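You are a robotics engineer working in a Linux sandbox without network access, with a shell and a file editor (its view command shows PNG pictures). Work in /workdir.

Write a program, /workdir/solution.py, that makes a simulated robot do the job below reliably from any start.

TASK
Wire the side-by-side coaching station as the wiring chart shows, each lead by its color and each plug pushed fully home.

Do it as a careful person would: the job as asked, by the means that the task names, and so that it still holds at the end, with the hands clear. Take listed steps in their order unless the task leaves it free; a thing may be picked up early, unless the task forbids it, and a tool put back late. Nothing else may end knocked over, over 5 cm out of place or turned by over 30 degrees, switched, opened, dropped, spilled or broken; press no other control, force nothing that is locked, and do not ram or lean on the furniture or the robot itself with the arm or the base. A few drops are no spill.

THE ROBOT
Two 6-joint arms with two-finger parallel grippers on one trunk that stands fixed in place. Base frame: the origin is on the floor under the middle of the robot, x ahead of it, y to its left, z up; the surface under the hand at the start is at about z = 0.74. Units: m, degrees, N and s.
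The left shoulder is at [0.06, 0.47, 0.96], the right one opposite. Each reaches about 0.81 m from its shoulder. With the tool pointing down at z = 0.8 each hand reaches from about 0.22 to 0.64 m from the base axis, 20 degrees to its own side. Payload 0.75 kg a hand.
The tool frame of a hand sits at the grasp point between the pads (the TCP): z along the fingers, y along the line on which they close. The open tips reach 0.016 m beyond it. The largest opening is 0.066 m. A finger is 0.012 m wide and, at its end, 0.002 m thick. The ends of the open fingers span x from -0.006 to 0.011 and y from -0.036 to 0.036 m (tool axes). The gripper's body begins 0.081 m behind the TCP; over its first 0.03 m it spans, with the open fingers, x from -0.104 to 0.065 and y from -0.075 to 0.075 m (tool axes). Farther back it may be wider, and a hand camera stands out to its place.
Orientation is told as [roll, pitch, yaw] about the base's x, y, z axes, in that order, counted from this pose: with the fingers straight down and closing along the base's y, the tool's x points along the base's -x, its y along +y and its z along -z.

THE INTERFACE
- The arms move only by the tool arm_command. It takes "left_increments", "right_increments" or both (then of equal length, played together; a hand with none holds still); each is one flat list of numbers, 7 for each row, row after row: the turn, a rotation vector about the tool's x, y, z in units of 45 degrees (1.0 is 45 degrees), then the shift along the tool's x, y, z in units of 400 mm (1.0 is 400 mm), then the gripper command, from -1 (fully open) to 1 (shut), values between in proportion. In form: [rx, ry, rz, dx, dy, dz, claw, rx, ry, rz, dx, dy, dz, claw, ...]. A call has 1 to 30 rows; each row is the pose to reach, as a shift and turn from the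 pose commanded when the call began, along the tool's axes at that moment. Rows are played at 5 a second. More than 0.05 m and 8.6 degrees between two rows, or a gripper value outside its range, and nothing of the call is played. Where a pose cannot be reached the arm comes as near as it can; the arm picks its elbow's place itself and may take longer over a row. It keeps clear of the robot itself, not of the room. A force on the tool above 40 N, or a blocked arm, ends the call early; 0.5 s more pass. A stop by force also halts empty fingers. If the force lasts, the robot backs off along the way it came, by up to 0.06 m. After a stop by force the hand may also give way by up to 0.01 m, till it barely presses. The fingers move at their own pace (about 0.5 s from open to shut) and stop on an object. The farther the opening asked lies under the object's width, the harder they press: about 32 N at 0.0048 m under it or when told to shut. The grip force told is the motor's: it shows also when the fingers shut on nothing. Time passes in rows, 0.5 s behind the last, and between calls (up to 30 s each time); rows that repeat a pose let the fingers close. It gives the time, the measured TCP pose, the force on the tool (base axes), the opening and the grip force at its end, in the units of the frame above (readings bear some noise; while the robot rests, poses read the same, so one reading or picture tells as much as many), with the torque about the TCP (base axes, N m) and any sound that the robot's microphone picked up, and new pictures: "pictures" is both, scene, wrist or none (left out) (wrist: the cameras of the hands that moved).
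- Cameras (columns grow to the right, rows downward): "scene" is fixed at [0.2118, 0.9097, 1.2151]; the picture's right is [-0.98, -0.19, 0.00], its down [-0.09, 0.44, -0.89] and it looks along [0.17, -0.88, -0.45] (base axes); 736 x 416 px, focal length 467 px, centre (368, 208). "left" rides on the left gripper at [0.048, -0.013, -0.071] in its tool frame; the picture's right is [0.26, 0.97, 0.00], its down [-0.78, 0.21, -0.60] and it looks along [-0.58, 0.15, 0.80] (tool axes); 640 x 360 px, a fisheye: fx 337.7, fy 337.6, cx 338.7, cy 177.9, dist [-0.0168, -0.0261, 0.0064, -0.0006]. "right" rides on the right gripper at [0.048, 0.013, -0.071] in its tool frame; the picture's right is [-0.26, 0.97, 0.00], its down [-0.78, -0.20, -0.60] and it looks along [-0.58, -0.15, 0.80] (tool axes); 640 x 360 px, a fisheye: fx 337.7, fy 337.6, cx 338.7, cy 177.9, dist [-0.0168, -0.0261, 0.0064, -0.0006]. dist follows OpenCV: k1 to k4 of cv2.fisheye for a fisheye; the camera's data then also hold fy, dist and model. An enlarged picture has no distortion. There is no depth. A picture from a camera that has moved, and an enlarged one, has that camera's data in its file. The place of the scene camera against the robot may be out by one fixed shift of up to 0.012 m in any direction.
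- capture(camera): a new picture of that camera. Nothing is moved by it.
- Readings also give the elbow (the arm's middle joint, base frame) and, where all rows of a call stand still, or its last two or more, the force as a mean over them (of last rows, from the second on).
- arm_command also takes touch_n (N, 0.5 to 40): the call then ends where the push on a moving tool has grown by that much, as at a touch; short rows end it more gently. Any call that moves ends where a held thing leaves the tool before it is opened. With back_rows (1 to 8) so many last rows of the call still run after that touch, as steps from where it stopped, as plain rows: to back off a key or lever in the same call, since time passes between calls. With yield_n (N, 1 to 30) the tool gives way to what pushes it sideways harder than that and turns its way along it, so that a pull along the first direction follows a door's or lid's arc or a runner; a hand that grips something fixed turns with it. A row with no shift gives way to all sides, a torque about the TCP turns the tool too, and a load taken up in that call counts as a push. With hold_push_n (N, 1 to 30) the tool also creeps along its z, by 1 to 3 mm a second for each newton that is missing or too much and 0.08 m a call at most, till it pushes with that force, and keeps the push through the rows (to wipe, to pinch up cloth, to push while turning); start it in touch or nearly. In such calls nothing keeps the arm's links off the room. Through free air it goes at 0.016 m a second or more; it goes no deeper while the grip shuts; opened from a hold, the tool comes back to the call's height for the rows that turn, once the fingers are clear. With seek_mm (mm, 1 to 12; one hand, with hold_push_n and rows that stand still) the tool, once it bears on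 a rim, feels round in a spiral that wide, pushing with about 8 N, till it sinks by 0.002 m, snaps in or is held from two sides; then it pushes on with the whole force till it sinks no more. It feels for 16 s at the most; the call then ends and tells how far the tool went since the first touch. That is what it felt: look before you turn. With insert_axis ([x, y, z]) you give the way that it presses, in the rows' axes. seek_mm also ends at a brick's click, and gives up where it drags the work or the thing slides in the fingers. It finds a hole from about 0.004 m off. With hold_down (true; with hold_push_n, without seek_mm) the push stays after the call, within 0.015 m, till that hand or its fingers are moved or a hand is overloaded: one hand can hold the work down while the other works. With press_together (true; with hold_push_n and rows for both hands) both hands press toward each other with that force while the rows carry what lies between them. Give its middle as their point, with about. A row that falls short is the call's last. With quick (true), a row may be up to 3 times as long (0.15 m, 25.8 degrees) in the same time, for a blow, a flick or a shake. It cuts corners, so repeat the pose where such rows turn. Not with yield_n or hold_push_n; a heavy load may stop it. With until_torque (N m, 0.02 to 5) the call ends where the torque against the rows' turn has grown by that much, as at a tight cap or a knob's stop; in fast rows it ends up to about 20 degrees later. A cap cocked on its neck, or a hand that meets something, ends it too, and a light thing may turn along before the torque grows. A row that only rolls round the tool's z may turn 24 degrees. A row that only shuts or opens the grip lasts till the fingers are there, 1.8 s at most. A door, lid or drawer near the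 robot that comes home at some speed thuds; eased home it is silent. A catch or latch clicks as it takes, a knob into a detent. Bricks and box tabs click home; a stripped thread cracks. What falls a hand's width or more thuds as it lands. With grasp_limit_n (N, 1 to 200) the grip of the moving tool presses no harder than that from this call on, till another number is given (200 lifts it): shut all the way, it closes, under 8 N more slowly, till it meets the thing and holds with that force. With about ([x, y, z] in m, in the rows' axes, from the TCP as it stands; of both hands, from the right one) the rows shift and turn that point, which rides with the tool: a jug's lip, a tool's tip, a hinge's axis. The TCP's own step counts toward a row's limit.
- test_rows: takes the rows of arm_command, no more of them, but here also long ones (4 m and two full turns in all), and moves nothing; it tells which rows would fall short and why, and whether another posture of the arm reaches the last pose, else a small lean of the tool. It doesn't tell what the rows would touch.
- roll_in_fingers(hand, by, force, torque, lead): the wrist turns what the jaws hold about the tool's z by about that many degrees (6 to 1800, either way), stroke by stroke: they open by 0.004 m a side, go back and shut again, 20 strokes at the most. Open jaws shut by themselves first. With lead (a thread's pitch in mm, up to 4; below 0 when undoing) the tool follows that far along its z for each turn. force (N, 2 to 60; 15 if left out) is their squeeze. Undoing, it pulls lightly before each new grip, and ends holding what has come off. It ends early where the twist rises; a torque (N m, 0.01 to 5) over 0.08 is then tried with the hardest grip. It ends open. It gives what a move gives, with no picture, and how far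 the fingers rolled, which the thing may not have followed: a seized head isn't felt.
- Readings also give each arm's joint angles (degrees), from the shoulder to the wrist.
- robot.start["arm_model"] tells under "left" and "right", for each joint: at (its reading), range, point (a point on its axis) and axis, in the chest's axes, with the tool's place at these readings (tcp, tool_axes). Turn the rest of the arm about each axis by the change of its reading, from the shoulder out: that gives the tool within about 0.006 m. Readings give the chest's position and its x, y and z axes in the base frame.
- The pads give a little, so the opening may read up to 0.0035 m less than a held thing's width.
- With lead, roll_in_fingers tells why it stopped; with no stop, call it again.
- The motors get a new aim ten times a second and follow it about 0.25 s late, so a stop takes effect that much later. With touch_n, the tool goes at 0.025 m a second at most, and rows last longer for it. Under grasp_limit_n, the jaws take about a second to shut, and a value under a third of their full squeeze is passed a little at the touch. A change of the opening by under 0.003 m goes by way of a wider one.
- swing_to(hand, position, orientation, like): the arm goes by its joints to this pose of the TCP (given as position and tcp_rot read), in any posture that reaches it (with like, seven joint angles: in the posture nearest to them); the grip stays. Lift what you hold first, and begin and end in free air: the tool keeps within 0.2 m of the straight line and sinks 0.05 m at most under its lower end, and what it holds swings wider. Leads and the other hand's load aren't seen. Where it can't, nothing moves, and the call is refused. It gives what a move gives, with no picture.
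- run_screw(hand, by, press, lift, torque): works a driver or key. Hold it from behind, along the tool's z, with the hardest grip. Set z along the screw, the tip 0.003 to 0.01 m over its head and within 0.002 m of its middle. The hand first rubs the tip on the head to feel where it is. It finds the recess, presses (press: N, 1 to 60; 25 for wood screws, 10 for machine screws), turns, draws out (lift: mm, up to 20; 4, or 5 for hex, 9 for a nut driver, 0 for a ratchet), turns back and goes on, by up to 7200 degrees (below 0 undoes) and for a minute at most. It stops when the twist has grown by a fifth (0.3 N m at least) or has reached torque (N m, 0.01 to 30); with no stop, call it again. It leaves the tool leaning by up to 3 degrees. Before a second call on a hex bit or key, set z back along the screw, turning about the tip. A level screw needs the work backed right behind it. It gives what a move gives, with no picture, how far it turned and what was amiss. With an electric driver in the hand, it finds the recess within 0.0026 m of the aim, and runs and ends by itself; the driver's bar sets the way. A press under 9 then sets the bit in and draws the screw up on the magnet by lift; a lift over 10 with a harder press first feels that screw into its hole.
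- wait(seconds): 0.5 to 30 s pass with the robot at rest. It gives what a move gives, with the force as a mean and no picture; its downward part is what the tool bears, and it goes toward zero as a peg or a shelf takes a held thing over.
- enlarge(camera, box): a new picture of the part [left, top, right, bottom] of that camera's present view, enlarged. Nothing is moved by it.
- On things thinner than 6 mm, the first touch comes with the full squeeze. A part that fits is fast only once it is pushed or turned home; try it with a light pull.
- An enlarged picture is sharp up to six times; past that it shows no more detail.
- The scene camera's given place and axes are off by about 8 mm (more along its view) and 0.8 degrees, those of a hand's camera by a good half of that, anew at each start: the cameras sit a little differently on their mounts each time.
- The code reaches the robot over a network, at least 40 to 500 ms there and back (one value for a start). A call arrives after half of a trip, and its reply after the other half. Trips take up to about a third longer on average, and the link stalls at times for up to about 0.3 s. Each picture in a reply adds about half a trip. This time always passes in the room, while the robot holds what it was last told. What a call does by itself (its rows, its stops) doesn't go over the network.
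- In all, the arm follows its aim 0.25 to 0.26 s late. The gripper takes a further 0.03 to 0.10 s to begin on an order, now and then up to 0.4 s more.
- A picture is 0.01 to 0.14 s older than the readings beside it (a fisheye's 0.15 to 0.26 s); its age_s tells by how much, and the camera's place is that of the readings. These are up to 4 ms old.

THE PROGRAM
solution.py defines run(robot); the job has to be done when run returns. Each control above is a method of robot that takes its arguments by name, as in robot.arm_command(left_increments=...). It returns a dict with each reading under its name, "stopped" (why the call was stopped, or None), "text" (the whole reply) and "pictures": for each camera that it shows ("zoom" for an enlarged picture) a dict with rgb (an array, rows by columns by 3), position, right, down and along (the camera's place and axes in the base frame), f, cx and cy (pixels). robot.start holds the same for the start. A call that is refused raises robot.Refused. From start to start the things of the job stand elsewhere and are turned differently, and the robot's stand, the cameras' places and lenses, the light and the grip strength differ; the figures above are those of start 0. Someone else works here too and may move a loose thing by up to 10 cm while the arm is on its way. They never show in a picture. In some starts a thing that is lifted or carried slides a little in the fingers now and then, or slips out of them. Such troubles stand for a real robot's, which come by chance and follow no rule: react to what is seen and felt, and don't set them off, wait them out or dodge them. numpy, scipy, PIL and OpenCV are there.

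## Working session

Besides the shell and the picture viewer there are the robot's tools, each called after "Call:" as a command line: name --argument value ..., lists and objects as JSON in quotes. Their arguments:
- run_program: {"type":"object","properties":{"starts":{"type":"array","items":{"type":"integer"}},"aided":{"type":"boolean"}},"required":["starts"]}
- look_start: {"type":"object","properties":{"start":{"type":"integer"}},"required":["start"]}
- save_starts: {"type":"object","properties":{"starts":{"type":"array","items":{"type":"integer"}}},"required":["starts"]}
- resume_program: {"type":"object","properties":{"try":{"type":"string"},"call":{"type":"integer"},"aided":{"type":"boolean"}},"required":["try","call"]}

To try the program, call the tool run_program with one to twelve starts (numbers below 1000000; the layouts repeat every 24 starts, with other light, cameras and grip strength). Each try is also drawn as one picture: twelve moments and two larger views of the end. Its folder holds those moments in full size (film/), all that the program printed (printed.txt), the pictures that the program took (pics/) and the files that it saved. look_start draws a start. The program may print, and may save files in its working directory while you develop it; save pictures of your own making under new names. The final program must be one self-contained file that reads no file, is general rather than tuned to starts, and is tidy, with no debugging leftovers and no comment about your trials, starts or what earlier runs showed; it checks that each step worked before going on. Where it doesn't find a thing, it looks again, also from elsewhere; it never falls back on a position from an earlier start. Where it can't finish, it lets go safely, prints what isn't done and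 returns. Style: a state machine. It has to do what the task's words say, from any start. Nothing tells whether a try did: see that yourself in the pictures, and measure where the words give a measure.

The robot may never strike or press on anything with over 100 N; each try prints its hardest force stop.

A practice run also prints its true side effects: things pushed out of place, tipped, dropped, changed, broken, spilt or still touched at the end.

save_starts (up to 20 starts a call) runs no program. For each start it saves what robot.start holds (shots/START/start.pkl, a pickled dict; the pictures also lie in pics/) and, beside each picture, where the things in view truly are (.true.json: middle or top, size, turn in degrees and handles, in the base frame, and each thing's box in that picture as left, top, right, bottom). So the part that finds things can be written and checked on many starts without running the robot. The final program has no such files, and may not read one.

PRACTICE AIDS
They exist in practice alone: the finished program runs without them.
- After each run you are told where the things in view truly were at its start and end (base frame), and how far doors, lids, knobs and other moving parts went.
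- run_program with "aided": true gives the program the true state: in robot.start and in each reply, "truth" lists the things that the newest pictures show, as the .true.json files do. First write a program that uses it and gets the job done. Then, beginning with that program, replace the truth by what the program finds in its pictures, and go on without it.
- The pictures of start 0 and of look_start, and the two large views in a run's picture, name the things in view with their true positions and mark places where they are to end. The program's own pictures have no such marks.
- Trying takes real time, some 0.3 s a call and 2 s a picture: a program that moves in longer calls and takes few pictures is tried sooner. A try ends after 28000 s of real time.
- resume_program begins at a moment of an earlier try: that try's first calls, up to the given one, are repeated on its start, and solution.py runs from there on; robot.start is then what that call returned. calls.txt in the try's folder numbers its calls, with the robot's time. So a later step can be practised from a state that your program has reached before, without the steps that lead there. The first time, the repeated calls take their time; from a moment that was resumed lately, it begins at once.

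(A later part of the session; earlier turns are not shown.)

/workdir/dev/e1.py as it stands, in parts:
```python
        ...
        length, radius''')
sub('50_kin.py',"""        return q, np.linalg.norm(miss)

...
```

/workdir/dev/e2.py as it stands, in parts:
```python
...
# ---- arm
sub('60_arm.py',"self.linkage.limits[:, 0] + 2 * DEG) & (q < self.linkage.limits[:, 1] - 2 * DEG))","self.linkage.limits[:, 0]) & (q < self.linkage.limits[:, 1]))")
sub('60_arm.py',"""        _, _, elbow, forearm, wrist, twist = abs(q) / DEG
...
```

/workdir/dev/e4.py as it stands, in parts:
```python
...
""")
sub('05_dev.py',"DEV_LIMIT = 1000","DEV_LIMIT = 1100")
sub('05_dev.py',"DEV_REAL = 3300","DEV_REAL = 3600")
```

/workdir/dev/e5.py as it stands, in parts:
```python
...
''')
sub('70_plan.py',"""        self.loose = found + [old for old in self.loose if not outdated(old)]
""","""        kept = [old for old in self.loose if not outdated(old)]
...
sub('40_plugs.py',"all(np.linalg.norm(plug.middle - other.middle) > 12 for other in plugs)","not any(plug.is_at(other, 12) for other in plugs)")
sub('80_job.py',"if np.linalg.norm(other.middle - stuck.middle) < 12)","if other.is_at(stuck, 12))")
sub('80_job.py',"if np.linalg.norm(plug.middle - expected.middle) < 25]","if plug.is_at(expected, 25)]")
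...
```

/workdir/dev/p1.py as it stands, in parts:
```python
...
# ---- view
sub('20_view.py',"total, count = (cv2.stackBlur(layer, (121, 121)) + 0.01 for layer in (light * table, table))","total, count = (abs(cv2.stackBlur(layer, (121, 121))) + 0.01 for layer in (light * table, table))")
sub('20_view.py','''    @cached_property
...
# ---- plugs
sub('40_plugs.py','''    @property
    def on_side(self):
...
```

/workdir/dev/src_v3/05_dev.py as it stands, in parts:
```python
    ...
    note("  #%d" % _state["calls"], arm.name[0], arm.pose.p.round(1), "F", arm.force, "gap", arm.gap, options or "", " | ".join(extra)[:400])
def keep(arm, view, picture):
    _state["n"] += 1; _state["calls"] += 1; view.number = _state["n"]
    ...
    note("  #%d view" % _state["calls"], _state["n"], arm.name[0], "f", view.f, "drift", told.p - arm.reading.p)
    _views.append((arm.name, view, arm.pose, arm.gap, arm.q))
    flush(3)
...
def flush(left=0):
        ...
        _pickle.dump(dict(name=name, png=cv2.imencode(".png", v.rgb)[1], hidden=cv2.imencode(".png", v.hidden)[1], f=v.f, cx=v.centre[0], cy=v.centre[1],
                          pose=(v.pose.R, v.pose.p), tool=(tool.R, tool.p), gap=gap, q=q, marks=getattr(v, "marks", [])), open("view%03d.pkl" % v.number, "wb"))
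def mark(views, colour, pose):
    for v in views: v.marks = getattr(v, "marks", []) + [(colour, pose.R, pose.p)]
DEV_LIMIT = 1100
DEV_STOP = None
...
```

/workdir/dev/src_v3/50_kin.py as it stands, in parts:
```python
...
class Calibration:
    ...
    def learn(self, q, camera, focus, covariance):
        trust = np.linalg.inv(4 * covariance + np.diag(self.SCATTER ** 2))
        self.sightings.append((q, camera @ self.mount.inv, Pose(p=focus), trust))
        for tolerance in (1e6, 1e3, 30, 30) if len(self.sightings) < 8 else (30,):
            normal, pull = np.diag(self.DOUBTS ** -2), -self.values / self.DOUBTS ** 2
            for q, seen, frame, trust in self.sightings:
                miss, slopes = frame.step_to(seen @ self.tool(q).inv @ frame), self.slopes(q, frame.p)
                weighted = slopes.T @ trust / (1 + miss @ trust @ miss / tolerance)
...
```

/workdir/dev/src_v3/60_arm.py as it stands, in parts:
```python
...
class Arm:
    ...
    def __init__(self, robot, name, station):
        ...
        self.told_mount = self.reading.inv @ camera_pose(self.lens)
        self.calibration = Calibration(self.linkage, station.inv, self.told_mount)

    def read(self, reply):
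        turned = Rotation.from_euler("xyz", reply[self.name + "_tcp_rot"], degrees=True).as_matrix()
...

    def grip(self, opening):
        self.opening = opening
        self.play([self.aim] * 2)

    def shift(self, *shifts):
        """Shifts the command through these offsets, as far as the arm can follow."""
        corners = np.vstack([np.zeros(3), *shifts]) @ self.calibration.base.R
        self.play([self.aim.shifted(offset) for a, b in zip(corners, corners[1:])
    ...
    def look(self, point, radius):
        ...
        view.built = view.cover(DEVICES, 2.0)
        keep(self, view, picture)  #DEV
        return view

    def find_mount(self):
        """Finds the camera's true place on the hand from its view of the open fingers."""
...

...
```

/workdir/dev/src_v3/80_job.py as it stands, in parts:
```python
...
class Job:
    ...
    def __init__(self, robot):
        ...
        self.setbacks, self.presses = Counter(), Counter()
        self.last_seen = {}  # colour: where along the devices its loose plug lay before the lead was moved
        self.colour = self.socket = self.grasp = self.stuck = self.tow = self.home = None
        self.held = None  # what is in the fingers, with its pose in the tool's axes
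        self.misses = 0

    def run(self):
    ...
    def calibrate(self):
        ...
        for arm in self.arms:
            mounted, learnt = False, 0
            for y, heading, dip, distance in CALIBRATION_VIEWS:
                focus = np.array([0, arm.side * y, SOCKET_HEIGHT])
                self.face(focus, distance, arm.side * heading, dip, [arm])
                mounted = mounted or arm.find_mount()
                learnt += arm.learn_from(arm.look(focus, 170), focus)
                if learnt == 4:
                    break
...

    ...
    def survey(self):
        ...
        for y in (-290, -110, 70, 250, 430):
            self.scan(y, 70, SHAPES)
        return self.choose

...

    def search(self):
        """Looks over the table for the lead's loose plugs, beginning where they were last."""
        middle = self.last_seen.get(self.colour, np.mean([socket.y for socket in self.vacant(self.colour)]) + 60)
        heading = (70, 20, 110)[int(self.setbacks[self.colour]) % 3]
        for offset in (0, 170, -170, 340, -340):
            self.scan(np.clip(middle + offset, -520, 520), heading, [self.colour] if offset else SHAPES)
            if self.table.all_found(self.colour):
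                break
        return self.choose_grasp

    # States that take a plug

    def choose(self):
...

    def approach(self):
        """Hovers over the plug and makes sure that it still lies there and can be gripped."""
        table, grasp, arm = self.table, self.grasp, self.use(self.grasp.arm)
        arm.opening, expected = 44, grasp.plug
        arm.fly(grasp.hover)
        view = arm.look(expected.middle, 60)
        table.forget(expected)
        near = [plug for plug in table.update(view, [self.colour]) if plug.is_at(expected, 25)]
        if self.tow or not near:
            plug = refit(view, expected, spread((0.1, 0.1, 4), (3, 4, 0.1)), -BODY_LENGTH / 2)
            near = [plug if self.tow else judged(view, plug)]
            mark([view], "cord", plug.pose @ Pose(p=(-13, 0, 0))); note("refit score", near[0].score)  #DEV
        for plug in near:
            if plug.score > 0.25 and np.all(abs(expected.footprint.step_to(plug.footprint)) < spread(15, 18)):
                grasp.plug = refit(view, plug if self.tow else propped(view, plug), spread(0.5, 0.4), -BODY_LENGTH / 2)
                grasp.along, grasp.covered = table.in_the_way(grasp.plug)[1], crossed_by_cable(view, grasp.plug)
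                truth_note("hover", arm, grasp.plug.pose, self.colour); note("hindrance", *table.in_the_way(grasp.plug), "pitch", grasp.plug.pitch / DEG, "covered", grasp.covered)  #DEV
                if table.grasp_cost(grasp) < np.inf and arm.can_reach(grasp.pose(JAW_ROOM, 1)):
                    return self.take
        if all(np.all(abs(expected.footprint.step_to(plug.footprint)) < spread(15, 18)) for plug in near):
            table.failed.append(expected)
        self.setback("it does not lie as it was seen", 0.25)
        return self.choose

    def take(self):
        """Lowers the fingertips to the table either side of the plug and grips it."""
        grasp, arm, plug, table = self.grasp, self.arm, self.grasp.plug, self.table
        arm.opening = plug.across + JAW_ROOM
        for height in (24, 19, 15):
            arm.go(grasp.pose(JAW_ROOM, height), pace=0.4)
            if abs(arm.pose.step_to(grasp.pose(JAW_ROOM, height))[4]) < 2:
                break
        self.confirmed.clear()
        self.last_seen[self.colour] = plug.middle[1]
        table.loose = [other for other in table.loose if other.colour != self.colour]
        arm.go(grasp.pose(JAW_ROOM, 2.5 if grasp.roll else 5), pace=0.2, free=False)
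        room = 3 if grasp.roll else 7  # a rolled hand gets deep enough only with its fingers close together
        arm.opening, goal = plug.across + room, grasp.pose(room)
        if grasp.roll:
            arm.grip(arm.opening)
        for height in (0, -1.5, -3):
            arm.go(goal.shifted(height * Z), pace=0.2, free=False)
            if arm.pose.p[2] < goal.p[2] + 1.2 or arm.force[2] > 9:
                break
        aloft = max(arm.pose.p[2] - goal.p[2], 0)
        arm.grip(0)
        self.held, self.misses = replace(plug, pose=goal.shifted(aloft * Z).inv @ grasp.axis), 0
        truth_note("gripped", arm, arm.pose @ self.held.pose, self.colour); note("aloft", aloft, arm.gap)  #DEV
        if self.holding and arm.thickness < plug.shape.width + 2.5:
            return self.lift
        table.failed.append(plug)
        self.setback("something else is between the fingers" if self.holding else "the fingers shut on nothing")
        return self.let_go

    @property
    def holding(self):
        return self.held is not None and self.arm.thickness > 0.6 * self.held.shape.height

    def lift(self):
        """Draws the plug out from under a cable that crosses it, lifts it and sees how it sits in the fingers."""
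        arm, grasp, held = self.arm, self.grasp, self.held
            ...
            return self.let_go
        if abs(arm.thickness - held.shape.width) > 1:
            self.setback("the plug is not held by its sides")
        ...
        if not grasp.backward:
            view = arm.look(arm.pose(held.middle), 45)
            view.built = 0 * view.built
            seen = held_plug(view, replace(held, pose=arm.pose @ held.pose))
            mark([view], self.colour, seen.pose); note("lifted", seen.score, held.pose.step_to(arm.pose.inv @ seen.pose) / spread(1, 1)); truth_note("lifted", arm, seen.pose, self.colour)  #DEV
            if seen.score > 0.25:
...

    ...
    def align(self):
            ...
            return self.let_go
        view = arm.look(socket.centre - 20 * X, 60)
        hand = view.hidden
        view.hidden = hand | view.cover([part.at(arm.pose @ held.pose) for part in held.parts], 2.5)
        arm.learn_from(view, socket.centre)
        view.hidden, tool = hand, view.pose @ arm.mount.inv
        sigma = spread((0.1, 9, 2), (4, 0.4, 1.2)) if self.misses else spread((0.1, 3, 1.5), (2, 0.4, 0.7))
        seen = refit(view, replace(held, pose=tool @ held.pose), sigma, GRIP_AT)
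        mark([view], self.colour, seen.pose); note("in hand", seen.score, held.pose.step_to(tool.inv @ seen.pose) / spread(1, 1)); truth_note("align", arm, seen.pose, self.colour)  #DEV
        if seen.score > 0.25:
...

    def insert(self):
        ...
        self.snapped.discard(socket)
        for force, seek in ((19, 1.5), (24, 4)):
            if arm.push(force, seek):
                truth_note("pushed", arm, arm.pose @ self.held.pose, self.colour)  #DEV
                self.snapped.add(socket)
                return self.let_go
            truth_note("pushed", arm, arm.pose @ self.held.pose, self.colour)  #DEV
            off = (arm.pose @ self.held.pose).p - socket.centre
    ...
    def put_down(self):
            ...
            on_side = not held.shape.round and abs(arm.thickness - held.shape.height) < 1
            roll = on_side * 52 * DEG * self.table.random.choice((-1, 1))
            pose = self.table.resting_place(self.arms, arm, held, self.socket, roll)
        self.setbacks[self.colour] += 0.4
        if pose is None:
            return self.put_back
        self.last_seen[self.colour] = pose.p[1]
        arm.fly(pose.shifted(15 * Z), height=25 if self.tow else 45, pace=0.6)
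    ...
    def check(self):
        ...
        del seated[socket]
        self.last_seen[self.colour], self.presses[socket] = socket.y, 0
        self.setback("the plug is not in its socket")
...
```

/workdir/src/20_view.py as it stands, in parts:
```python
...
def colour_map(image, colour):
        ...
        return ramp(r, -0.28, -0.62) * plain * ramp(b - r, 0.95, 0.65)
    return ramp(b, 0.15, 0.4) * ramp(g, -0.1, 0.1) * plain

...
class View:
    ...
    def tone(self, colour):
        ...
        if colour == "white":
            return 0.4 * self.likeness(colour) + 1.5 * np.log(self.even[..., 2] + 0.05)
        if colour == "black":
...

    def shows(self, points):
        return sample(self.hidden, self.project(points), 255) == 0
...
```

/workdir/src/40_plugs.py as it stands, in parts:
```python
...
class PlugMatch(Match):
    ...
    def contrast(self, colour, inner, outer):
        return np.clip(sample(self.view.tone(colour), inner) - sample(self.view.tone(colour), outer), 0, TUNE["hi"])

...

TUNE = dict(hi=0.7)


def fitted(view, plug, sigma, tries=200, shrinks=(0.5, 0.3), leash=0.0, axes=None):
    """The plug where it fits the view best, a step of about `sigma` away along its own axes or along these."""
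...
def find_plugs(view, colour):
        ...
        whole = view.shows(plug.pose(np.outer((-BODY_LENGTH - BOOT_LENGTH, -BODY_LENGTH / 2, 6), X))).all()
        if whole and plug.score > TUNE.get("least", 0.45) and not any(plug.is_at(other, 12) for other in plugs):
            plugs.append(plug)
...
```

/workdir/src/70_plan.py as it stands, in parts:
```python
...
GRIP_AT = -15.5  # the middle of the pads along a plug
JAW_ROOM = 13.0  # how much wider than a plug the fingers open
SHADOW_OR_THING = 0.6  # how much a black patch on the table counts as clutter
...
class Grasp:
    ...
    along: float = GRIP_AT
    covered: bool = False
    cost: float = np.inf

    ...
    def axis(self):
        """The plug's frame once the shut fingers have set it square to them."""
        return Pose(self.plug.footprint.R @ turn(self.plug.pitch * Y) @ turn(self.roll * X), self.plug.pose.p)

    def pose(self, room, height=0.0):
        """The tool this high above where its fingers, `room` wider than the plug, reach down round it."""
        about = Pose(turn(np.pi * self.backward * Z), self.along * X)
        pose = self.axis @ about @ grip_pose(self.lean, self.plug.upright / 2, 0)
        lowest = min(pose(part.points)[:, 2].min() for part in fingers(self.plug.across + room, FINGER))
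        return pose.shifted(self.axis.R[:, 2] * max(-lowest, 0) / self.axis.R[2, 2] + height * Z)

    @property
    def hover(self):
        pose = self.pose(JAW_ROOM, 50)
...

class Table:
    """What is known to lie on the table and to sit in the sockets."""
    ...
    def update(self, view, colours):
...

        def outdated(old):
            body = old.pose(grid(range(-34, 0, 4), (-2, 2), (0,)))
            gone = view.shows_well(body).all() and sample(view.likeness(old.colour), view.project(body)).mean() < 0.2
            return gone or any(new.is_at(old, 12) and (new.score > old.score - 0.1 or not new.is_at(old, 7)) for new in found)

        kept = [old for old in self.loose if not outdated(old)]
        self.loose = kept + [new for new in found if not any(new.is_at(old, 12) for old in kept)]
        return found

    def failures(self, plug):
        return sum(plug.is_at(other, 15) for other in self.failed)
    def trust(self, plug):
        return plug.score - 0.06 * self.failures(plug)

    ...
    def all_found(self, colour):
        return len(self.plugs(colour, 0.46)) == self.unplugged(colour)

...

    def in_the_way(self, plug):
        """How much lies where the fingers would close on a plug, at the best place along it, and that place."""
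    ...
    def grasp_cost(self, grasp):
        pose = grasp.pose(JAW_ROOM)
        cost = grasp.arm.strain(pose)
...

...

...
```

View /workdir/v/a.png

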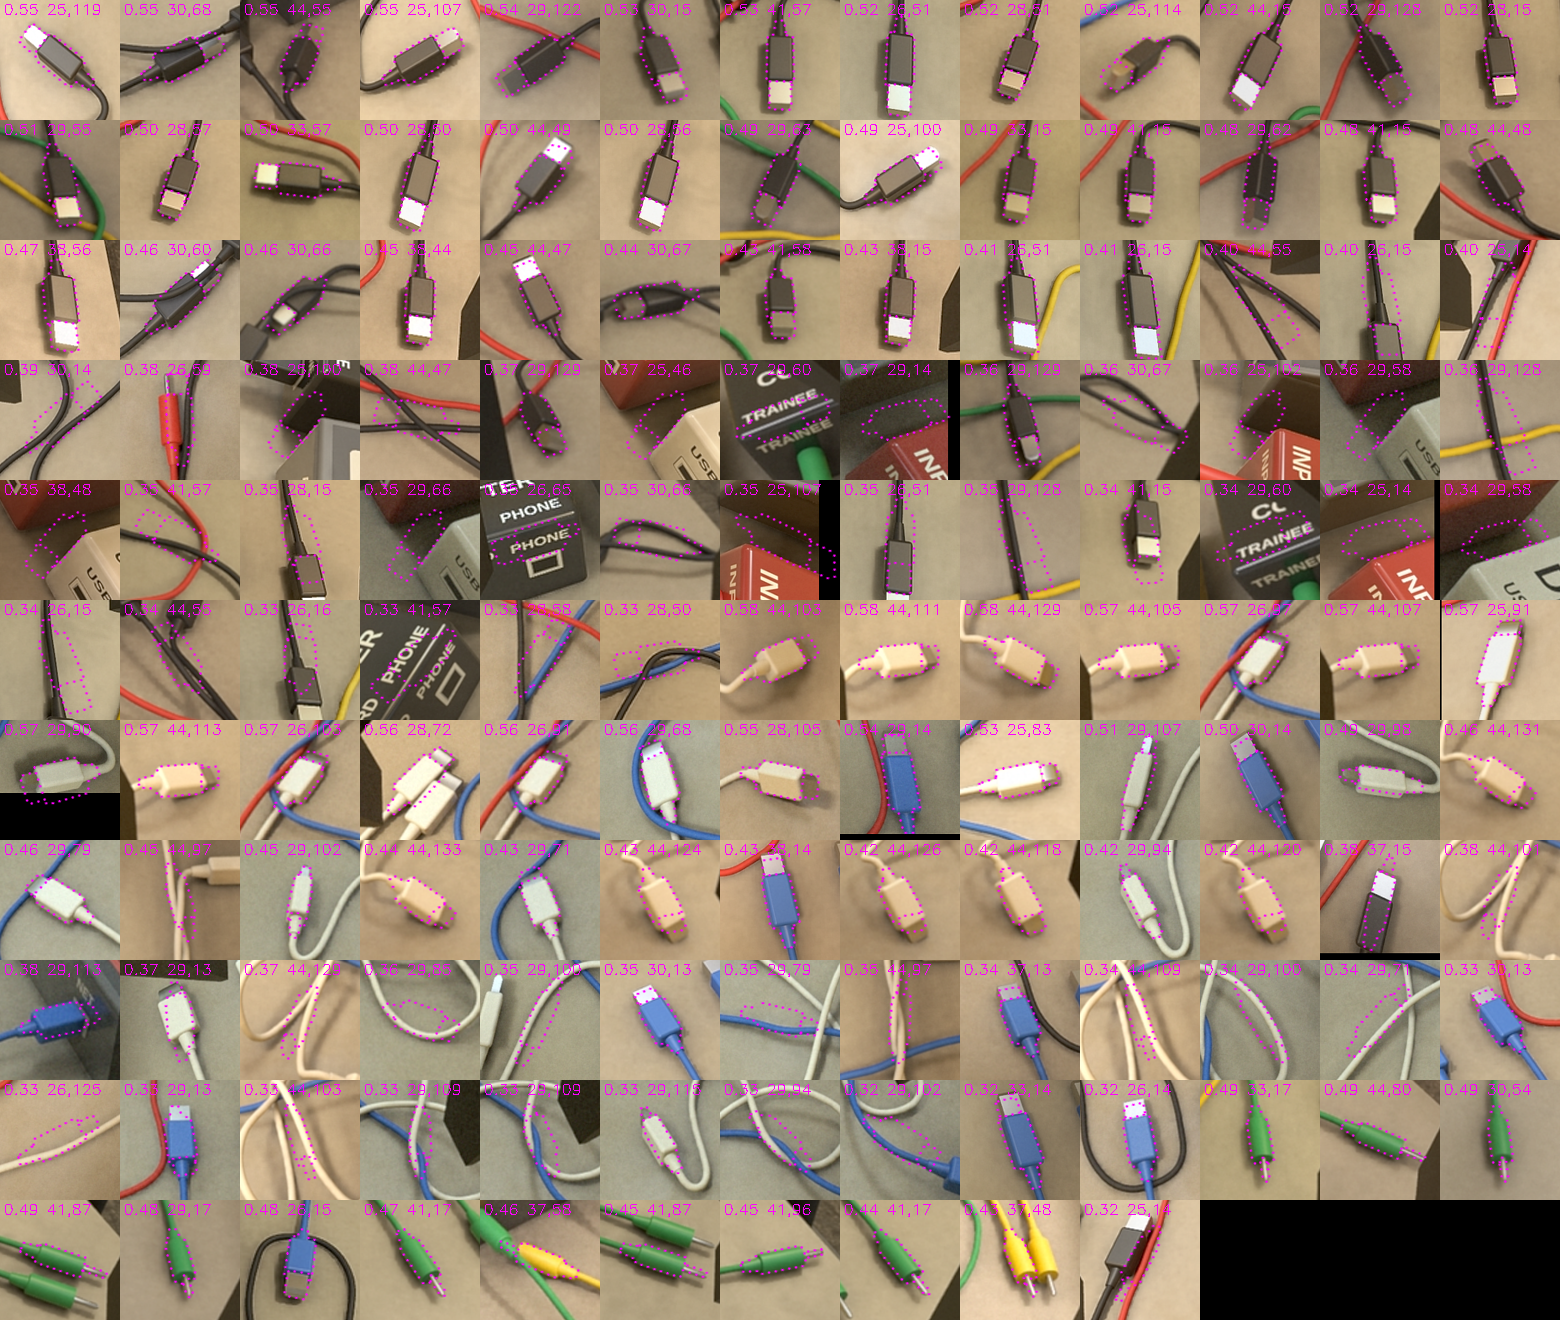

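```bash
cd /workdir/dev; cat > m2.py <<'E'
from util import *
for r in sorted(glob.glob('/workdir/runs/014*')):
  r=r.split('/')[-1];log=open(rundir(r)+'/log.txt').read().split('\n')
  for i,l in enumerate(log):
    if ' mount ' in l and float(l.split()[-1])<0.9:
      n=int(log[i-1].split()[3]);v=loadview(r,n);m=v.tool.inv@loadview(r,n+1).pose
      pics=sorted(glob.glob(f'{rundir(r)}/pics/*_{v.name}.json'));told=Pose(MOUNT[v.name].R,MOUNT[v.name].p)
      w=loadview(r,20);
      for k in range(14,40):
        w=loadview(r,k)
        if w.name==v.name and abs(w.gap-44)<1: break
      told=Pose((w.tool.inv@w.pose).R,MOUNT[v.name].p)
      v.built=v.cover([p.at(told.inv) for p in fingers(v.gap,FINGER,KNUCKLE)],.7)
      parts=[part.at(told.inv) for part in fingers(v.gap,FINGER)]
      for sg,dp,tr in(((3.5,3.5,7),(.7,2),2500),((5,5,8),(1,3),4000)):
        sigma=spread(.4,sg);t=time.process_time();pose,s=Match(v,parts,Pose(),dp,3).search(sigma,tr)
        pose,_,found=fit_pose([v],parts,pose,Pose(),sigma,(2,1,.5,.4),1);print(r,v.name,(told@pose.inv).p,round(s,2),round(found,2),round(time.process_time()-t,2))
E
python m2.py
```

```text
014_start25 left [ 51.44 -18.65 -77.07] 0.85 0.83 0.32
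014_start25 left [ 51.43 -18.66 -77.07] 0.85 0.83 0.27
014_start26 left [ 43.39  -9.82 -70.12] 0.58 0.57 0.25
014_start26 left [ 39.62  -6.64 -61.95] 0.58 0.81 0.23
014_start31 right [ 49.31  19.19 -78.16] 0.89 0.85 0.28
014_start31 right [ 49.31  19.2  -78.16] 0.89 0.85 0.27
014_start44 left [ 45.38 -17.88 -77.6 ] 0.86 0.84 0.28
014_start44 left [ 45.38 -17.88 -77.61] 0.91 0.84 0.23
```

```bash
cd /workdir/dev; cat > p2.py <<'E'
from ed import *
sub('20_view.py',"return ramp(b, 0.15, 0.4) * ramp(g, -0.1, 0.1) * plain","return ramp(b, 0.1, 0.35) * ramp(g, -0.1, 0.1) * plain * ramp(b - r, 0.85, 0.6)")
sub('20_view.py',"1.5 * np.log(self.even[..., 2] + 0.05)","1.5 * np.log(np.minimum(self.even[..., 2], 1.5 * self.even[..., 0]) + 0.05)")
sub('20_view.py','''    def shows(self, points):''','''    def apart(self, first, second):
        """How far apart two points seem from here."""
        return np.linalg.norm(self.project(first) - self.project(second)) / self.pixels_per_mm(first)

    def shows(self, points):''')
sub('40_plugs.py','0, TUNE["hi"])','0, 0.7)')
sub('40_plugs.py','TUNE = dict(hi=0.7)\n\n\n','')
sub('05_dev.py','DEV_LIMIT = 1100','TUNE = {}\nDEV_LIMIT = 1100')
sub('40_plugs.py','TUNE.get("least", 0.45)','TUNE.get("least", 0.39)')
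# ---- kin / arm
sub('50_kin.py','''        self.sightings.append((q, camera @ self.mount.inv, Pose(p=focus), trust))
''','''        self.sightings.append((q, camera, Pose(p=focus), trust))
        self.solve()

    def solve(self):
''')
sub('50_kin.py','''            for q, seen, frame, trust in self.sightings:
                miss, slopes = frame.step_to(seen @ self.tool(q).inv @ frame)''','''            for q, camera, frame, trust in self.sightings:
                miss, slopes = frame.step_to(camera @ (self.tool(q) @ self.mount).inv @ frame)''')
sub('60_arm.py','''station.inv, self.told_mount)
''','''station.inv, self.told_mount)
        self.finger_views = []
''')
func('60_arm.py','find_mount','''
    def look_at_held(self, point, radius):
        """A view of what the fingers hold, of which only the one on the camera's side hides anything."""
        view = self.look(point, radius)
        near = [part.at(self.pose) for part in fingers(self.gap, FINGER, KNUCKLE) if self.side * part.points[0, 1] < 0]
        view.hidden, view.built = view.cover(near, 0.7), view.hidden
        return view

    def find_mount(self):
        """Finds the camera's true place on the hand from its views of the open fingers, adding one with this background."""
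        view = self.look(self.pose((0, 0, 5)), 62)
        view.pose, view.hidden, view.built = Pose(), 0 * view.hidden, view.hidden | view.built
        self.finger_views.append(view)
        parts, sigma = [part.at(self.told_mount.inv) for part in fingers(self.gap, FINGER)], spread(0.4, (4, 4, 8))
        guesses = [Match(view, parts, Pose(p=depth * Z), (1, 3), 3).search(sigma, 2000)[0] for depth in (-7, 7)]
        fits = [fit_pose(self.finger_views, parts, guess, Pose(), sigma, (2, 1, 0.5, 0.4), 2)
                for guess in guesses + [self.mount.inv @ self.told_mount]]
        pose, _, found = max(fits, key=lambda fit: fit[2])
        self.calibration.mount = self.told_mount @ pose.inv
        self.calibration.solve()
        note("mount", self.name, self.mount.p, found)  #DEV
        return found > 0.7
''')
# ---- plan
sub('70_plan.py','JAW_ROOM = 13.0  # how much wider than a plug the fingers open','JAW_ROOM, TIGHT_ROOM = 13.0, 7.0  # how much wider than a plug the fingers open, in the clear and among other things')
sub('70_plan.py','''    covered: bool = False
''','''    room: float = JAW_ROOM
    covered: bool = False
''')
sub('70_plan.py','''        return Pose(self.plug.footprint.R @ turn(self.plug.pitch * Y) @ turn(self.roll * X), self.plug.pose.p)
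''','''        return Pose(self.plug.footprint.R @ turn(self.plug.pitch * Y) @ turn(self.roll * X), self.plug.pose.p)

    @property
    def width(self):
        return self.plug.span(self.axis.R[:, 1])

    @property
    def squaring(self):
        """How far the fingers roll a flat plug as they shut."""
        return 0.0 if self.plug.shape.round else wrap(4 * (self.roll - self.plug.roll)) / 4
''')
func('70_plan.py','pose','''
    def pose(self, room, height=0.0):
        """The tool this high above where its fingers, `room` wider than the plug, reach down round it."""
        axis, about = self.axis, Pose(turn(np.pi * self.backward * Z), self.along * X)
        pose = axis @ about @ grip_pose(self.lean, 6, 0)
        lowest = min(pose(part.points)[:, 2].min() for part in fingers(self.width + room, FINGER))
        return pose.shifted(axis.R[:, 2] * max(-lowest, 0) / axis.R[2, 2] + height * Z)
''')
sub('70_plan.py','''            return gone or any(new.is_at(old, 12) and (new.score > old.score - 0.1 or not new.is_at(old, 7)) for new in found)

        kept = [old for old in self.loose if not outdated(old)]
        self.loose = kept + [new for new in found if not any(new.is_at(old, 12) for old in kept)]
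''','''            return gone or any(same(new, old, 12) and (new.score > old.score - 0.1 or not same(new, old, 7)) for new in found)

        kept = [old for old in self.loose if not outdated(old)]
        self.loose = kept + [new for new in found if not any(same(new, old, 12) for old in kept)]
''')
sub('70_plan.py','''        def outdated(old):''','''        def same(new, old, within):
            return new.colour == old.colour and view.apart(new.middle, old.middle) < within

        def outdated(old):''')
sub('70_plan.py',"self.plugs(colour, 0.46)","self.plugs(colour, 0.45)")
sub('70_plan.py',"plug.score - 0.06 * self.failures(plug)","min(plug.score, 0.65) - 0.05 * self.failures(plug) * (plug.score < 0.6)")
func('70_plan.py','in_the_way','''
    def beside(self, plug, along, width):
        """The share of two strips, either side of a plug at this place along it, that something covers."""
        strip = grid(along + np.arange(-7, 7), plug.across / 2 + np.arange(2, width), (0,))
        places = plug.footprint(np.vstack([strip, strip * (1, -1, 1)]))
        others = [other.footprint.inv(places) + BODY_LENGTH / 2 * X for other in self.loose if other.score > 0.5 and not plug.is_at(other, 10)]
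        return max([self.litter(places)] + [np.all(abs(local) < (15, 7, 1), axis=1).mean() for local in others])

    def in_the_way(self, plug):
        """How much lies where the fingers would close on a plug, at the best place along it, and that place."""
        return min((self.beside(plug, x, 9) + abs(x - GRIP_AT) / 40, x) for x in GRIP_AT + np.arange(-3, 3))
''')
sub('70_plan.py','''        pose = grasp.pose(JAW_ROOM)
        cost = grasp.arm.strain(pose)
''','''        if abs(grasp.squaring) > 31 * DEG:
            return np.inf
        pose = grasp.pose(JAW_ROOM)
        cost = grasp.arm.strain(pose)
''')
sub('70_plan.py',"grasp.plug.across + JAW_ROOM","grasp.width + JAW_ROOM")
sub('70_plan.py','''        cost += self.whim * self.random.random()
''','''        cost += self.whim * self.random.random() + (grasp.squaring / (24 * DEG)) ** 4
''')
sub('70_plan.py','''        grasps = []
        for arm, lean in product(arms, LEANS):''','''        grasps, rolls = [], [roll for roll in rolls if plug.shape.round or abs(roll - plug.roll) < 45 * DEG]
        for arm, lean in product(arms, LEANS):''')
func('70_plan.py','set_down','''
    def set_down(self, arm, pose, held):
        """The pose lowered till the fingertips or what they hold all but touch the table, or None if it is awkward."""
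        points = np.vstack([hand_points(round(arm.gap + 6)), held.points])
        pose = pose.shifted((2.5 - pose(points)[:, 2].min()) * Z)
        return pose if arm.strain(pose) < 1.2 and self.clearance(pose, 30) > 8 and pose(held.middle)[2] < 30 else None
''')
sub('70_plan.py',"@ held.pose.inv)\n            grasp =","@ held.pose.inv, held)\n            grasp =")
sub('70_plan.py',"spot) @ held.pose.inv)","spot) @ held.pose.inv, held)")
sub('70_plan.py','''class Table:''','''class Search:
    """The odds that a lead's missing plug lies at each place on the table."""
    PLACES = np.moveaxis(np.mgrid[-300:81:20, -580:621:20, 6:7][..., 0], 0, -1).astype(float)

    def __init__(self, colour, hints, ends):
        x, y, _ = np.moveaxis(self.PLACES, -1, 0)
        self.colour, self.room = colour, np.where((x > 0) & (abs(y) < 410) | (x < -270), 0.1, 1)
        self.odds = self.room * (0.001 + 0.05 * self.near(np.mean(ends, axis=0), 250) + sum(self.near(hint, 50) for hint in hints))

    def near(self, point, reach):
        return np.exp(-0.5 * np.sum((self.PLACES - point) ** 2, axis=-1) / reach ** 2)

    @property
    def likeliest(self):
        return self.PLACES.reshape(-1, 3)[ndimage.gaussian_filter(self.odds, 2.5, mode="constant").argmax()]

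    def take_in(self, view, plugs):
        """Lowers the odds where the view shows the table, and raises them at glimpses of the lead and at unclear plugs."""
        uv = view.project(self.PLACES)
        glimpsed = (sample(view.hidden | view.built, uv, 255) == 0) & (view.pixels_per_mm(self.PLACES) > 0.7)
        coloured = sample(cv2.dilate(view.likeness(self.colour) * (view.hidden | view.built == 0), np.ones((25, 25))), uv) > 0.6
        clear = ndimage.minimum_filter(view.shows_well(self.PLACES), 3)
        self.odds *= np.where(clear, 0.03 + 0.2 * coloured, np.where(coloured, 1.5, 0.9 - 0.75 * glimpsed))
        self.odds += sum(self.odds.max() * self.room * self.near(plug.middle, 40) for plug in plugs if plug.score < 0.45)


class Table:''')
# ---- job
sub('80_job.py',"# colour: where along the devices its loose plug lay before the lead was moved","# colour: where its loose plugs were when the lead was last moved, the one taken first")
sub('80_job.py',"self.last_seen = {}","self.last_seen = {colour: [] for colour in SHAPES}")
sub('80_job.py',"        self.misses = 0\n","        self.misses, self.tipping = 0, 1\n")
sub('80_job.py','''            mounted, learnt = False, 0
''','''            learnt = 0
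''')
sub('80_job.py',"mounted = mounted or arm.find_mount()","mounted = arm.find_mount()")
sub('80_job.py',"if learnt == 4:","if learnt >= 4 and mounted:")
sub('80_job.py',"self.scan(y, 70, SHAPES)","self.scan(np.array([-115, y, 0]), 70, SHAPES)")
func('80_job.py','scan','''
    def scan(self, point, heading, colours):
        view = self.face(point, 300, -np.copysign(heading, point[1]), 72).look(point, 175)
        self.arm.learn_from(view, np.array([0, np.clip(point[1], -360, 360), SOCKET_HEIGHT]))
        return view, self.table.update(view, colours)
''')
func('80_job.py','search','''
    def search(self):
        """Looks for the lead's loose plugs, each time where they are likeliest to be."""
        hints = self.last_seen[self.colour] + [plug.middle for plug in self.table.plugs(self.colour)]
        search = Search(self.colour, hints, [socket.centre for socket in self.vacant(self.colour)])
        for count in range(9):
            heading = (70, 70, 20, 110)[(count + int(self.setbacks[self.colour])) % 4]
            search.take_in(*self.scan(search.likeliest, heading, [self.colour] if count else SHAPES))
            if self.table.all_found(self.colour):
                break
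        return self.choose_grasp
''')
func('80_job.py','approach','''
    def approach(self):
        """Hovers over the plug, sees just how it lies and makes sure that the grasp suits that."""
        table, grasp, arm = self.table, self.grasp, self.use(self.grasp.arm)
        arm.opening, expected = 44, grasp.plug
        arm.fly(grasp.hover)
        view = arm.look(expected.middle, 60)
        plug = table.close_look(view, expected)
        mark([view], *(("cord", plug.pose @ Pose(p=(-13, 0, 0))) if self.tow else (self.colour, plug.pose))); truth_note("hover", arm, plug.pose, self.colour); note("close", plug.score)  #DEV
        if plug.score < (0.2 if self.tow else 0.42):
            table.failed.append(expected)
            self.setback("it is not where it was seen", 0.25)
            return self.choose
        grasp.plug, grasp.along, grasp.covered = plug, table.in_the_way(plug)[1], crossed_by_cable(view, plug)
        grasp.room = TIGHT_ROOM if table.beside(plug, grasp.along, 13) > 0.06 or table.failures(plug) % 2 else JAW_ROOM
        note("hindrance", *table.in_the_way(plug), "pitch", plug.pitch / DEG, "roll", plug.roll / DEG, "covered", grasp.covered, "room", grasp.room)  #DEV
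        unmoved = np.all(abs(expected.footprint.step_to(plug.footprint)) < spread(15, 12))
        if unmoved and abs(wrap(2 * (plug.roll - expected.roll))) < 30 * DEG and abs(plug.pitch - expected.pitch) < 12 * DEG:
            if table.grasp_cost(grasp) < np.inf and arm.can_reach(grasp.pose(JAW_ROOM, 1)):
                return self.take
            table.failed.append(plug)
        self.setback("it does not lie as it seemed to", 0.25)
        return self.choose
''')
sub('70_plan.py','''    def failures(self, plug):''','''    def close_look(self, view, expected):
        """Takes over a close view of a plug or a piece of cable, and returns that as the view shows it."""
        self.forget(expected)
        found = self.update(view, [expected.colour])
        if expected.shape is CORD:
            return sharpened(view, refit(view, expected, spread((0, 0, 4), (1, 4, 0))), spread(0.5, 0.4))
        near = [plug for plug in found if view.apart(plug.middle, expected.middle) < 25]
        if not any(view.apart(plug.pose.p, expected.pose.p) < 8 for plug in near):
            near.append(expected)
        plug = max((judged(view, lying_plug(view, guess)) for guess in near),
                   key=lambda plug: plug.score - view.apart(plug.middle, expected.middle) / 100)
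        self.loose = [other for other in self.loose if other.colour != plug.colour or view.apart(other.middle, plug.middle) > 10] + [plug]
        return plug

    def failures(self, plug):''')
func('80_job.py','take','''
    def take(self):
        """Lowers the fingertips to the table either side of the plug and grips it."""
        grasp, arm, plug, table = self.grasp, self.arm, self.grasp.plug, self.table
        arm.opening = grasp.width + grasp.room
        for height in (24, 19, 15):
            arm.go(grasp.pose(grasp.room, height), pace=0.4)
            if abs(arm.pose.step_to(grasp.pose(grasp.room, height))[4]) < grasp.room / 6:
                break
        self.confirmed.clear()
        self.last_seen[self.colour] = [plug.middle] + [other.middle for other in table.plugs(self.colour) if other is not plug]
        table.loose = [other for other in table.loose if other.colour != self.colour]
        room = 3 if grasp.roll else TIGHT_ROOM  # a rolled hand gets deep enough only with its fingers close together
        above, goal = grasp.pose(grasp.room, 2.5 if grasp.roll else 5), grasp.pose(room)
        arm.go(above, pace=0.2, free=False)
        if arm.pose.p[2] > above.p[2] + 3.5 and arm.force[2] > 10:
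            table.failed.append(plug)
            self.setback("a finger came down on something")
            return self.let_go
        arm.opening = grasp.width + room
        if grasp.roll:
            arm.grip(arm.opening)
        for height in (0, -1.5, -3):
            arm.go(goal.shifted(height * Z), pace=0.2, free=False)
            if arm.pose.p[2] < goal.p[2] + 1.2 or arm.force[2] > 9:
                break
        aloft = max(arm.pose.p[2] - goal.p[2], 0)
        arm.grip(0)
        self.held, self.misses = replace(plug, pose=goal.shifted(aloft * Z).inv @ grasp.axis), 0
        truth_note("gripped", arm, arm.pose @ self.held.pose, self.colour); note("aloft", aloft, arm.gap)  #DEV
        if self.holding and arm.thickness < plug.shape.width + 2.5:
            return self.lift
        table.failed.append(plug)
        self.setback("something else is between the fingers" if self.holding else "the fingers shut on nothing")
        return self.let_go
''')
sub('80_job.py','''        if abs(arm.thickness - held.shape.width) > 1:''','''        if abs(arm.thickness - held.shape.width) > 0.8:''')
sub('80_job.py','''            view = arm.look(arm.pose(held.middle), 45)
            view.built = 0 * view.built
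            seen = held_plug(view, replace(held, pose=arm.pose @ held.pose))
''','''            view = arm.look_at_held(arm.pose(held.middle), 45)
            seen = held_plug(view, replace(held, pose=arm.pose @ held.pose), 0.04)
''')
sub('80_job.py','''        hand = view.hidden
        view.hidden = hand | view.cover([part.at(arm.pose @ held.pose) for part in held.parts], 2.5)
        arm.learn_from(view, socket.centre)
        view.hidden, tool = hand, view.pose @ arm.mount.inv
        sigma = spread((0.1, 9, 2), (4, 0.4, 1.2)) if self.misses else spread((0.1, 3, 1.5), (2, 0.4, 0.7))
        seen = refit(view, replace(held, pose=tool @ held.pose), sigma, GRIP_AT)
''','''        finger = view.hidden
        view.hidden = view.built | view.cover([part.at(arm.pose @ held.pose) for part in held.parts], 2.5)
        arm.learn_from(view, socket.centre)
        view.hidden, view.maps, tool = finger, {}, view.pose @ arm.mount.inv
        seen = held_plug(view, replace(held, pose=tool @ held.pose), 0.04 if self.misses else 0.1)
''')
sub('80_job.py',"view = arm.look(socket.centre - 20 * X, 60)","view = arm.look_at_held(socket.centre - 20 * X, 60)")
sub('80_job.py',"for force, seek in ((19, 1.5), (24, 4)):","for force, seek in ((19, 1.5 + self.misses), (24, 4)):")
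sub('80_job.py','''            roll = on_side * 52 * DEG * self.table.random.choice((-1, 1))
            pose = self.table.resting_place(self.arms, arm, held, self.socket, roll)
''','''            lay = self.grasp.plug.roll
            if on_side:
                self.tipping = -np.sign(lay) if 20 * DEG < abs(lay) < 80 * DEG else -self.tipping
            pose = self.table.resting_place(self.arms, arm, held, self.socket, on_side * self.tipping * 54 * DEG)
''')
sub('80_job.py',"self.last_seen[self.colour] = pose.p[1]","self.last_seen[self.colour][0] = pose.p")
sub('80_job.py',"self.last_seen[self.colour], self.presses[socket] = socket.y, 0","self.last_seen[self.colour], self.presses[socket] = [socket.centre - 50 * X], 0")
sub('80_job.py','''                self.snapped.add(socket)
''','''                self.snapped.add(socket)
                del self.last_seen[self.colour][0]
''')
func('60_arm.py','grip','''
    def grip(self, opening):
        """Moves the fingers, and again if a stop halted them."""
        self.opening = opening
        if self.play([self.aim] * 2):
            self.play([self.aim.shifted(0.5 * Z)] * 2)
''')
sub('05_dev.py','''    _views.append((arm.name, view, arm.pose, arm.gap, arm.q))''','''    view.truth = [dict(t, at=arm.calibration.base(1000 * np.array(t["centre"]))) for t in _things(truth) if "plug" in t["name"]]
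    _views.append((arm.name, view, arm.pose, arm.gap, arm.q))''')
sub('05_dev.py','def keep(arm, view, picture):','def _things(truth): return (truth["things"] if isinstance(truth, dict) else truth) or []\ndef keep(arm, view, picture, truth):')
sub('05_dev.py','marks=getattr(v, "marks", [])','truth=v.truth, marks=getattr(v, "marks", [])')
sub('60_arm.py','keep(self, view, picture)','keep(self, view, picture, self.reply.get("truth"))')
E
python p2.py; bash build.sh; cat t11.py; grep -n "on_side\|upright\|refit(\|propped\|\.edges" ../src/*.py | cut -c1-170
```

```text
from util import *
import os
class R: pass
ST.update({4:(0,581,88),3:(0,535,80),15:(0,533,-12),22:(0,535,-25)})
lib.note=lambda *a:print('   ',*[np.round(x,1) if isinstance(x,(float,np.ndarray)) else x for x in a]) if a[0] in('order','grasp') else 0
for s in (0,3,4,17,21,22):
    r=R();r.start=pickle.load(open(f'/workdir/shots/{s}/start.pkl','rb'));lib.find_station=lambda p:station(s);J=Job(r);t=J.table
    J.wiring={k:c for k,c in zip(SOCKETS,'green yellow green yellow red black black blue red white white blue'.split())}
    for n in range(13,18):
        v=loadview(f'011_start{s}',n);v.built=v.cover(DEVICES,2.0);t.update(v,SHAPES)
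    print('start',s)
    for k in range(6):
        t0=time.time();J.choose();nx=J.choose_grasp();print('  ',J.colour,nx.__name__,J.socket and J.socket.name,round(time.time()-t0,1))
        if J.grasp:
            g=J.grasp;a=J.arm=g.arm;a.q=a.posture(g.hover);a.gap=12;J.held=replace(g.plug,pose=g.pose(7).inv@g.axis)
            if not J.find_home():
                t0=time.time();p=t.resting_place(J.arms,a,J.held,J.socket,0);print('      rest',p and ((p@J.held.pose).p,(p@J.held.pose).heading/DEG),round(time.time()-t0,1))
            elif abs(J.home.heading)>.01: print('      slant',J.home.heading/DEG)
        for k in J.vacant(J.colour): t.seated[k]=J.colour
../src/20_view.py:238:        self.edges = view.crisp_edges(int(np.clip(0.6 * depths[0] * view.pixels_per_mm(pose.p), 1, 8)))
../src/20_view.py:245:        total = np.sum(np.minimum(np.sum(sample(self.edges, pixels(self.rim)) * self.ways, axis=2), 1), axis=1)
../src/40_plugs.py:44:        """The upright frame on the table under the plug."""
../src/40_plugs.py:174:    places = grid(range(-10, plug.shape.tip[0] + 1), (0,), (plug.upright / 2,))[:, None, None]
../src/40_plugs.py:180:def refit(view, plug, sigma):
../src/40_plugs.py:194:    kept, guesses = refit(view, plug, spread((0, 2, 1), (1.5, 0.4, 0.8))), []
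../src/40_plugs.py:207:    plug = refit(view, Plug(colour, Pose(p=socket.centre - 2 * X)), spread((0, 1.5, 1), (5, 0.6, 0.6)))
../src/70_plan.py:155:            return sharpened(view, refit(view, expected, spread((0, 0, 4), (1, 4, 0))), spread(0.5, 0.4))
../src/80_job.py:372:            on_side = not held.shape.round and abs(arm.thickness - held.shape.height) < 1
../src/80_job.py:374:            if on_side:
../src/80_job.py:376:            pose = self.table.resting_place(self.arms, arm, held, self.socket, on_side * self.tipping * 54 * DEG)
```

```bash
cd /workdir/dev; ls; wc -l src/*; cat build.sh
```

```text
W.pkl
an1.py
an2.py
an3.py
b.py
base0.py
build.sh
c.py
cal.pkl
cal2.pkl
cand.py
cand0.pkl
cand1.pkl
d14.pkl
det.pkl
det.py
ds.py
e1.py
e2.py
e3.py
e4.py
e5.py
ed.py
exp1.py
exp2.py
exp3.py
exp4.py
feat.pkl
feat.py
fing.py
fing2.py
fm.py
fx.txt
h1.py
h2.py
h3.py
h4.py
h5.py
h6.py
h7.py
hv.py
ih.pkl
ih.py
ih2.py
ins.py
kin0.py
lg.sh
lib.py
lib_v2.py
m1.py
m2.py
mk.py
mont.py
nm.py
ortho.py
ortho2.py
ortho3.py
p1.py
p2.py
pdim.py
pit.py
plugs.pkl
prof.py
scene.py
sfm.py
sfm0.pkl
sfm17.pkl
sfmb0.pkl
sfmb17.pkl
sfmc0.pkl
show.py
src_v2
src_v3
stat.py
stations.pkl
stop.py
survey.py
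t1.py
t10.py
t11.py
t2.py
t3.py
t4.py
t5.py
t6.py
t7.py
t8.py
t9.py
util.py
vw.sh
z.py
#!/bin/bash
# usage: build.sh [extra files]   -> solution.py ; lib.py for offline use
cd /workdir; cat src/[0-9]*.py > dev/lib.py; cat dev/lib.py "$@" > solution.pywc: 'src/*': No such file or directory
```

```bash
cd /workdir/dev; cat src/00_head.py src/05_dev.py src/10_models.py src/20_view.py
```

```text
cat: src/00_head.py: No such file or directory
cat: src/05_dev.py: No such file or directory
cat: src/10_models.py: No such file or directory
cat: src/20_view.py: No such file or directory
```

```bash
cd /workdir/dev; cat src/40_plugs.py
```

```text
cat: src/40_plugs.py: No such file or directory
```

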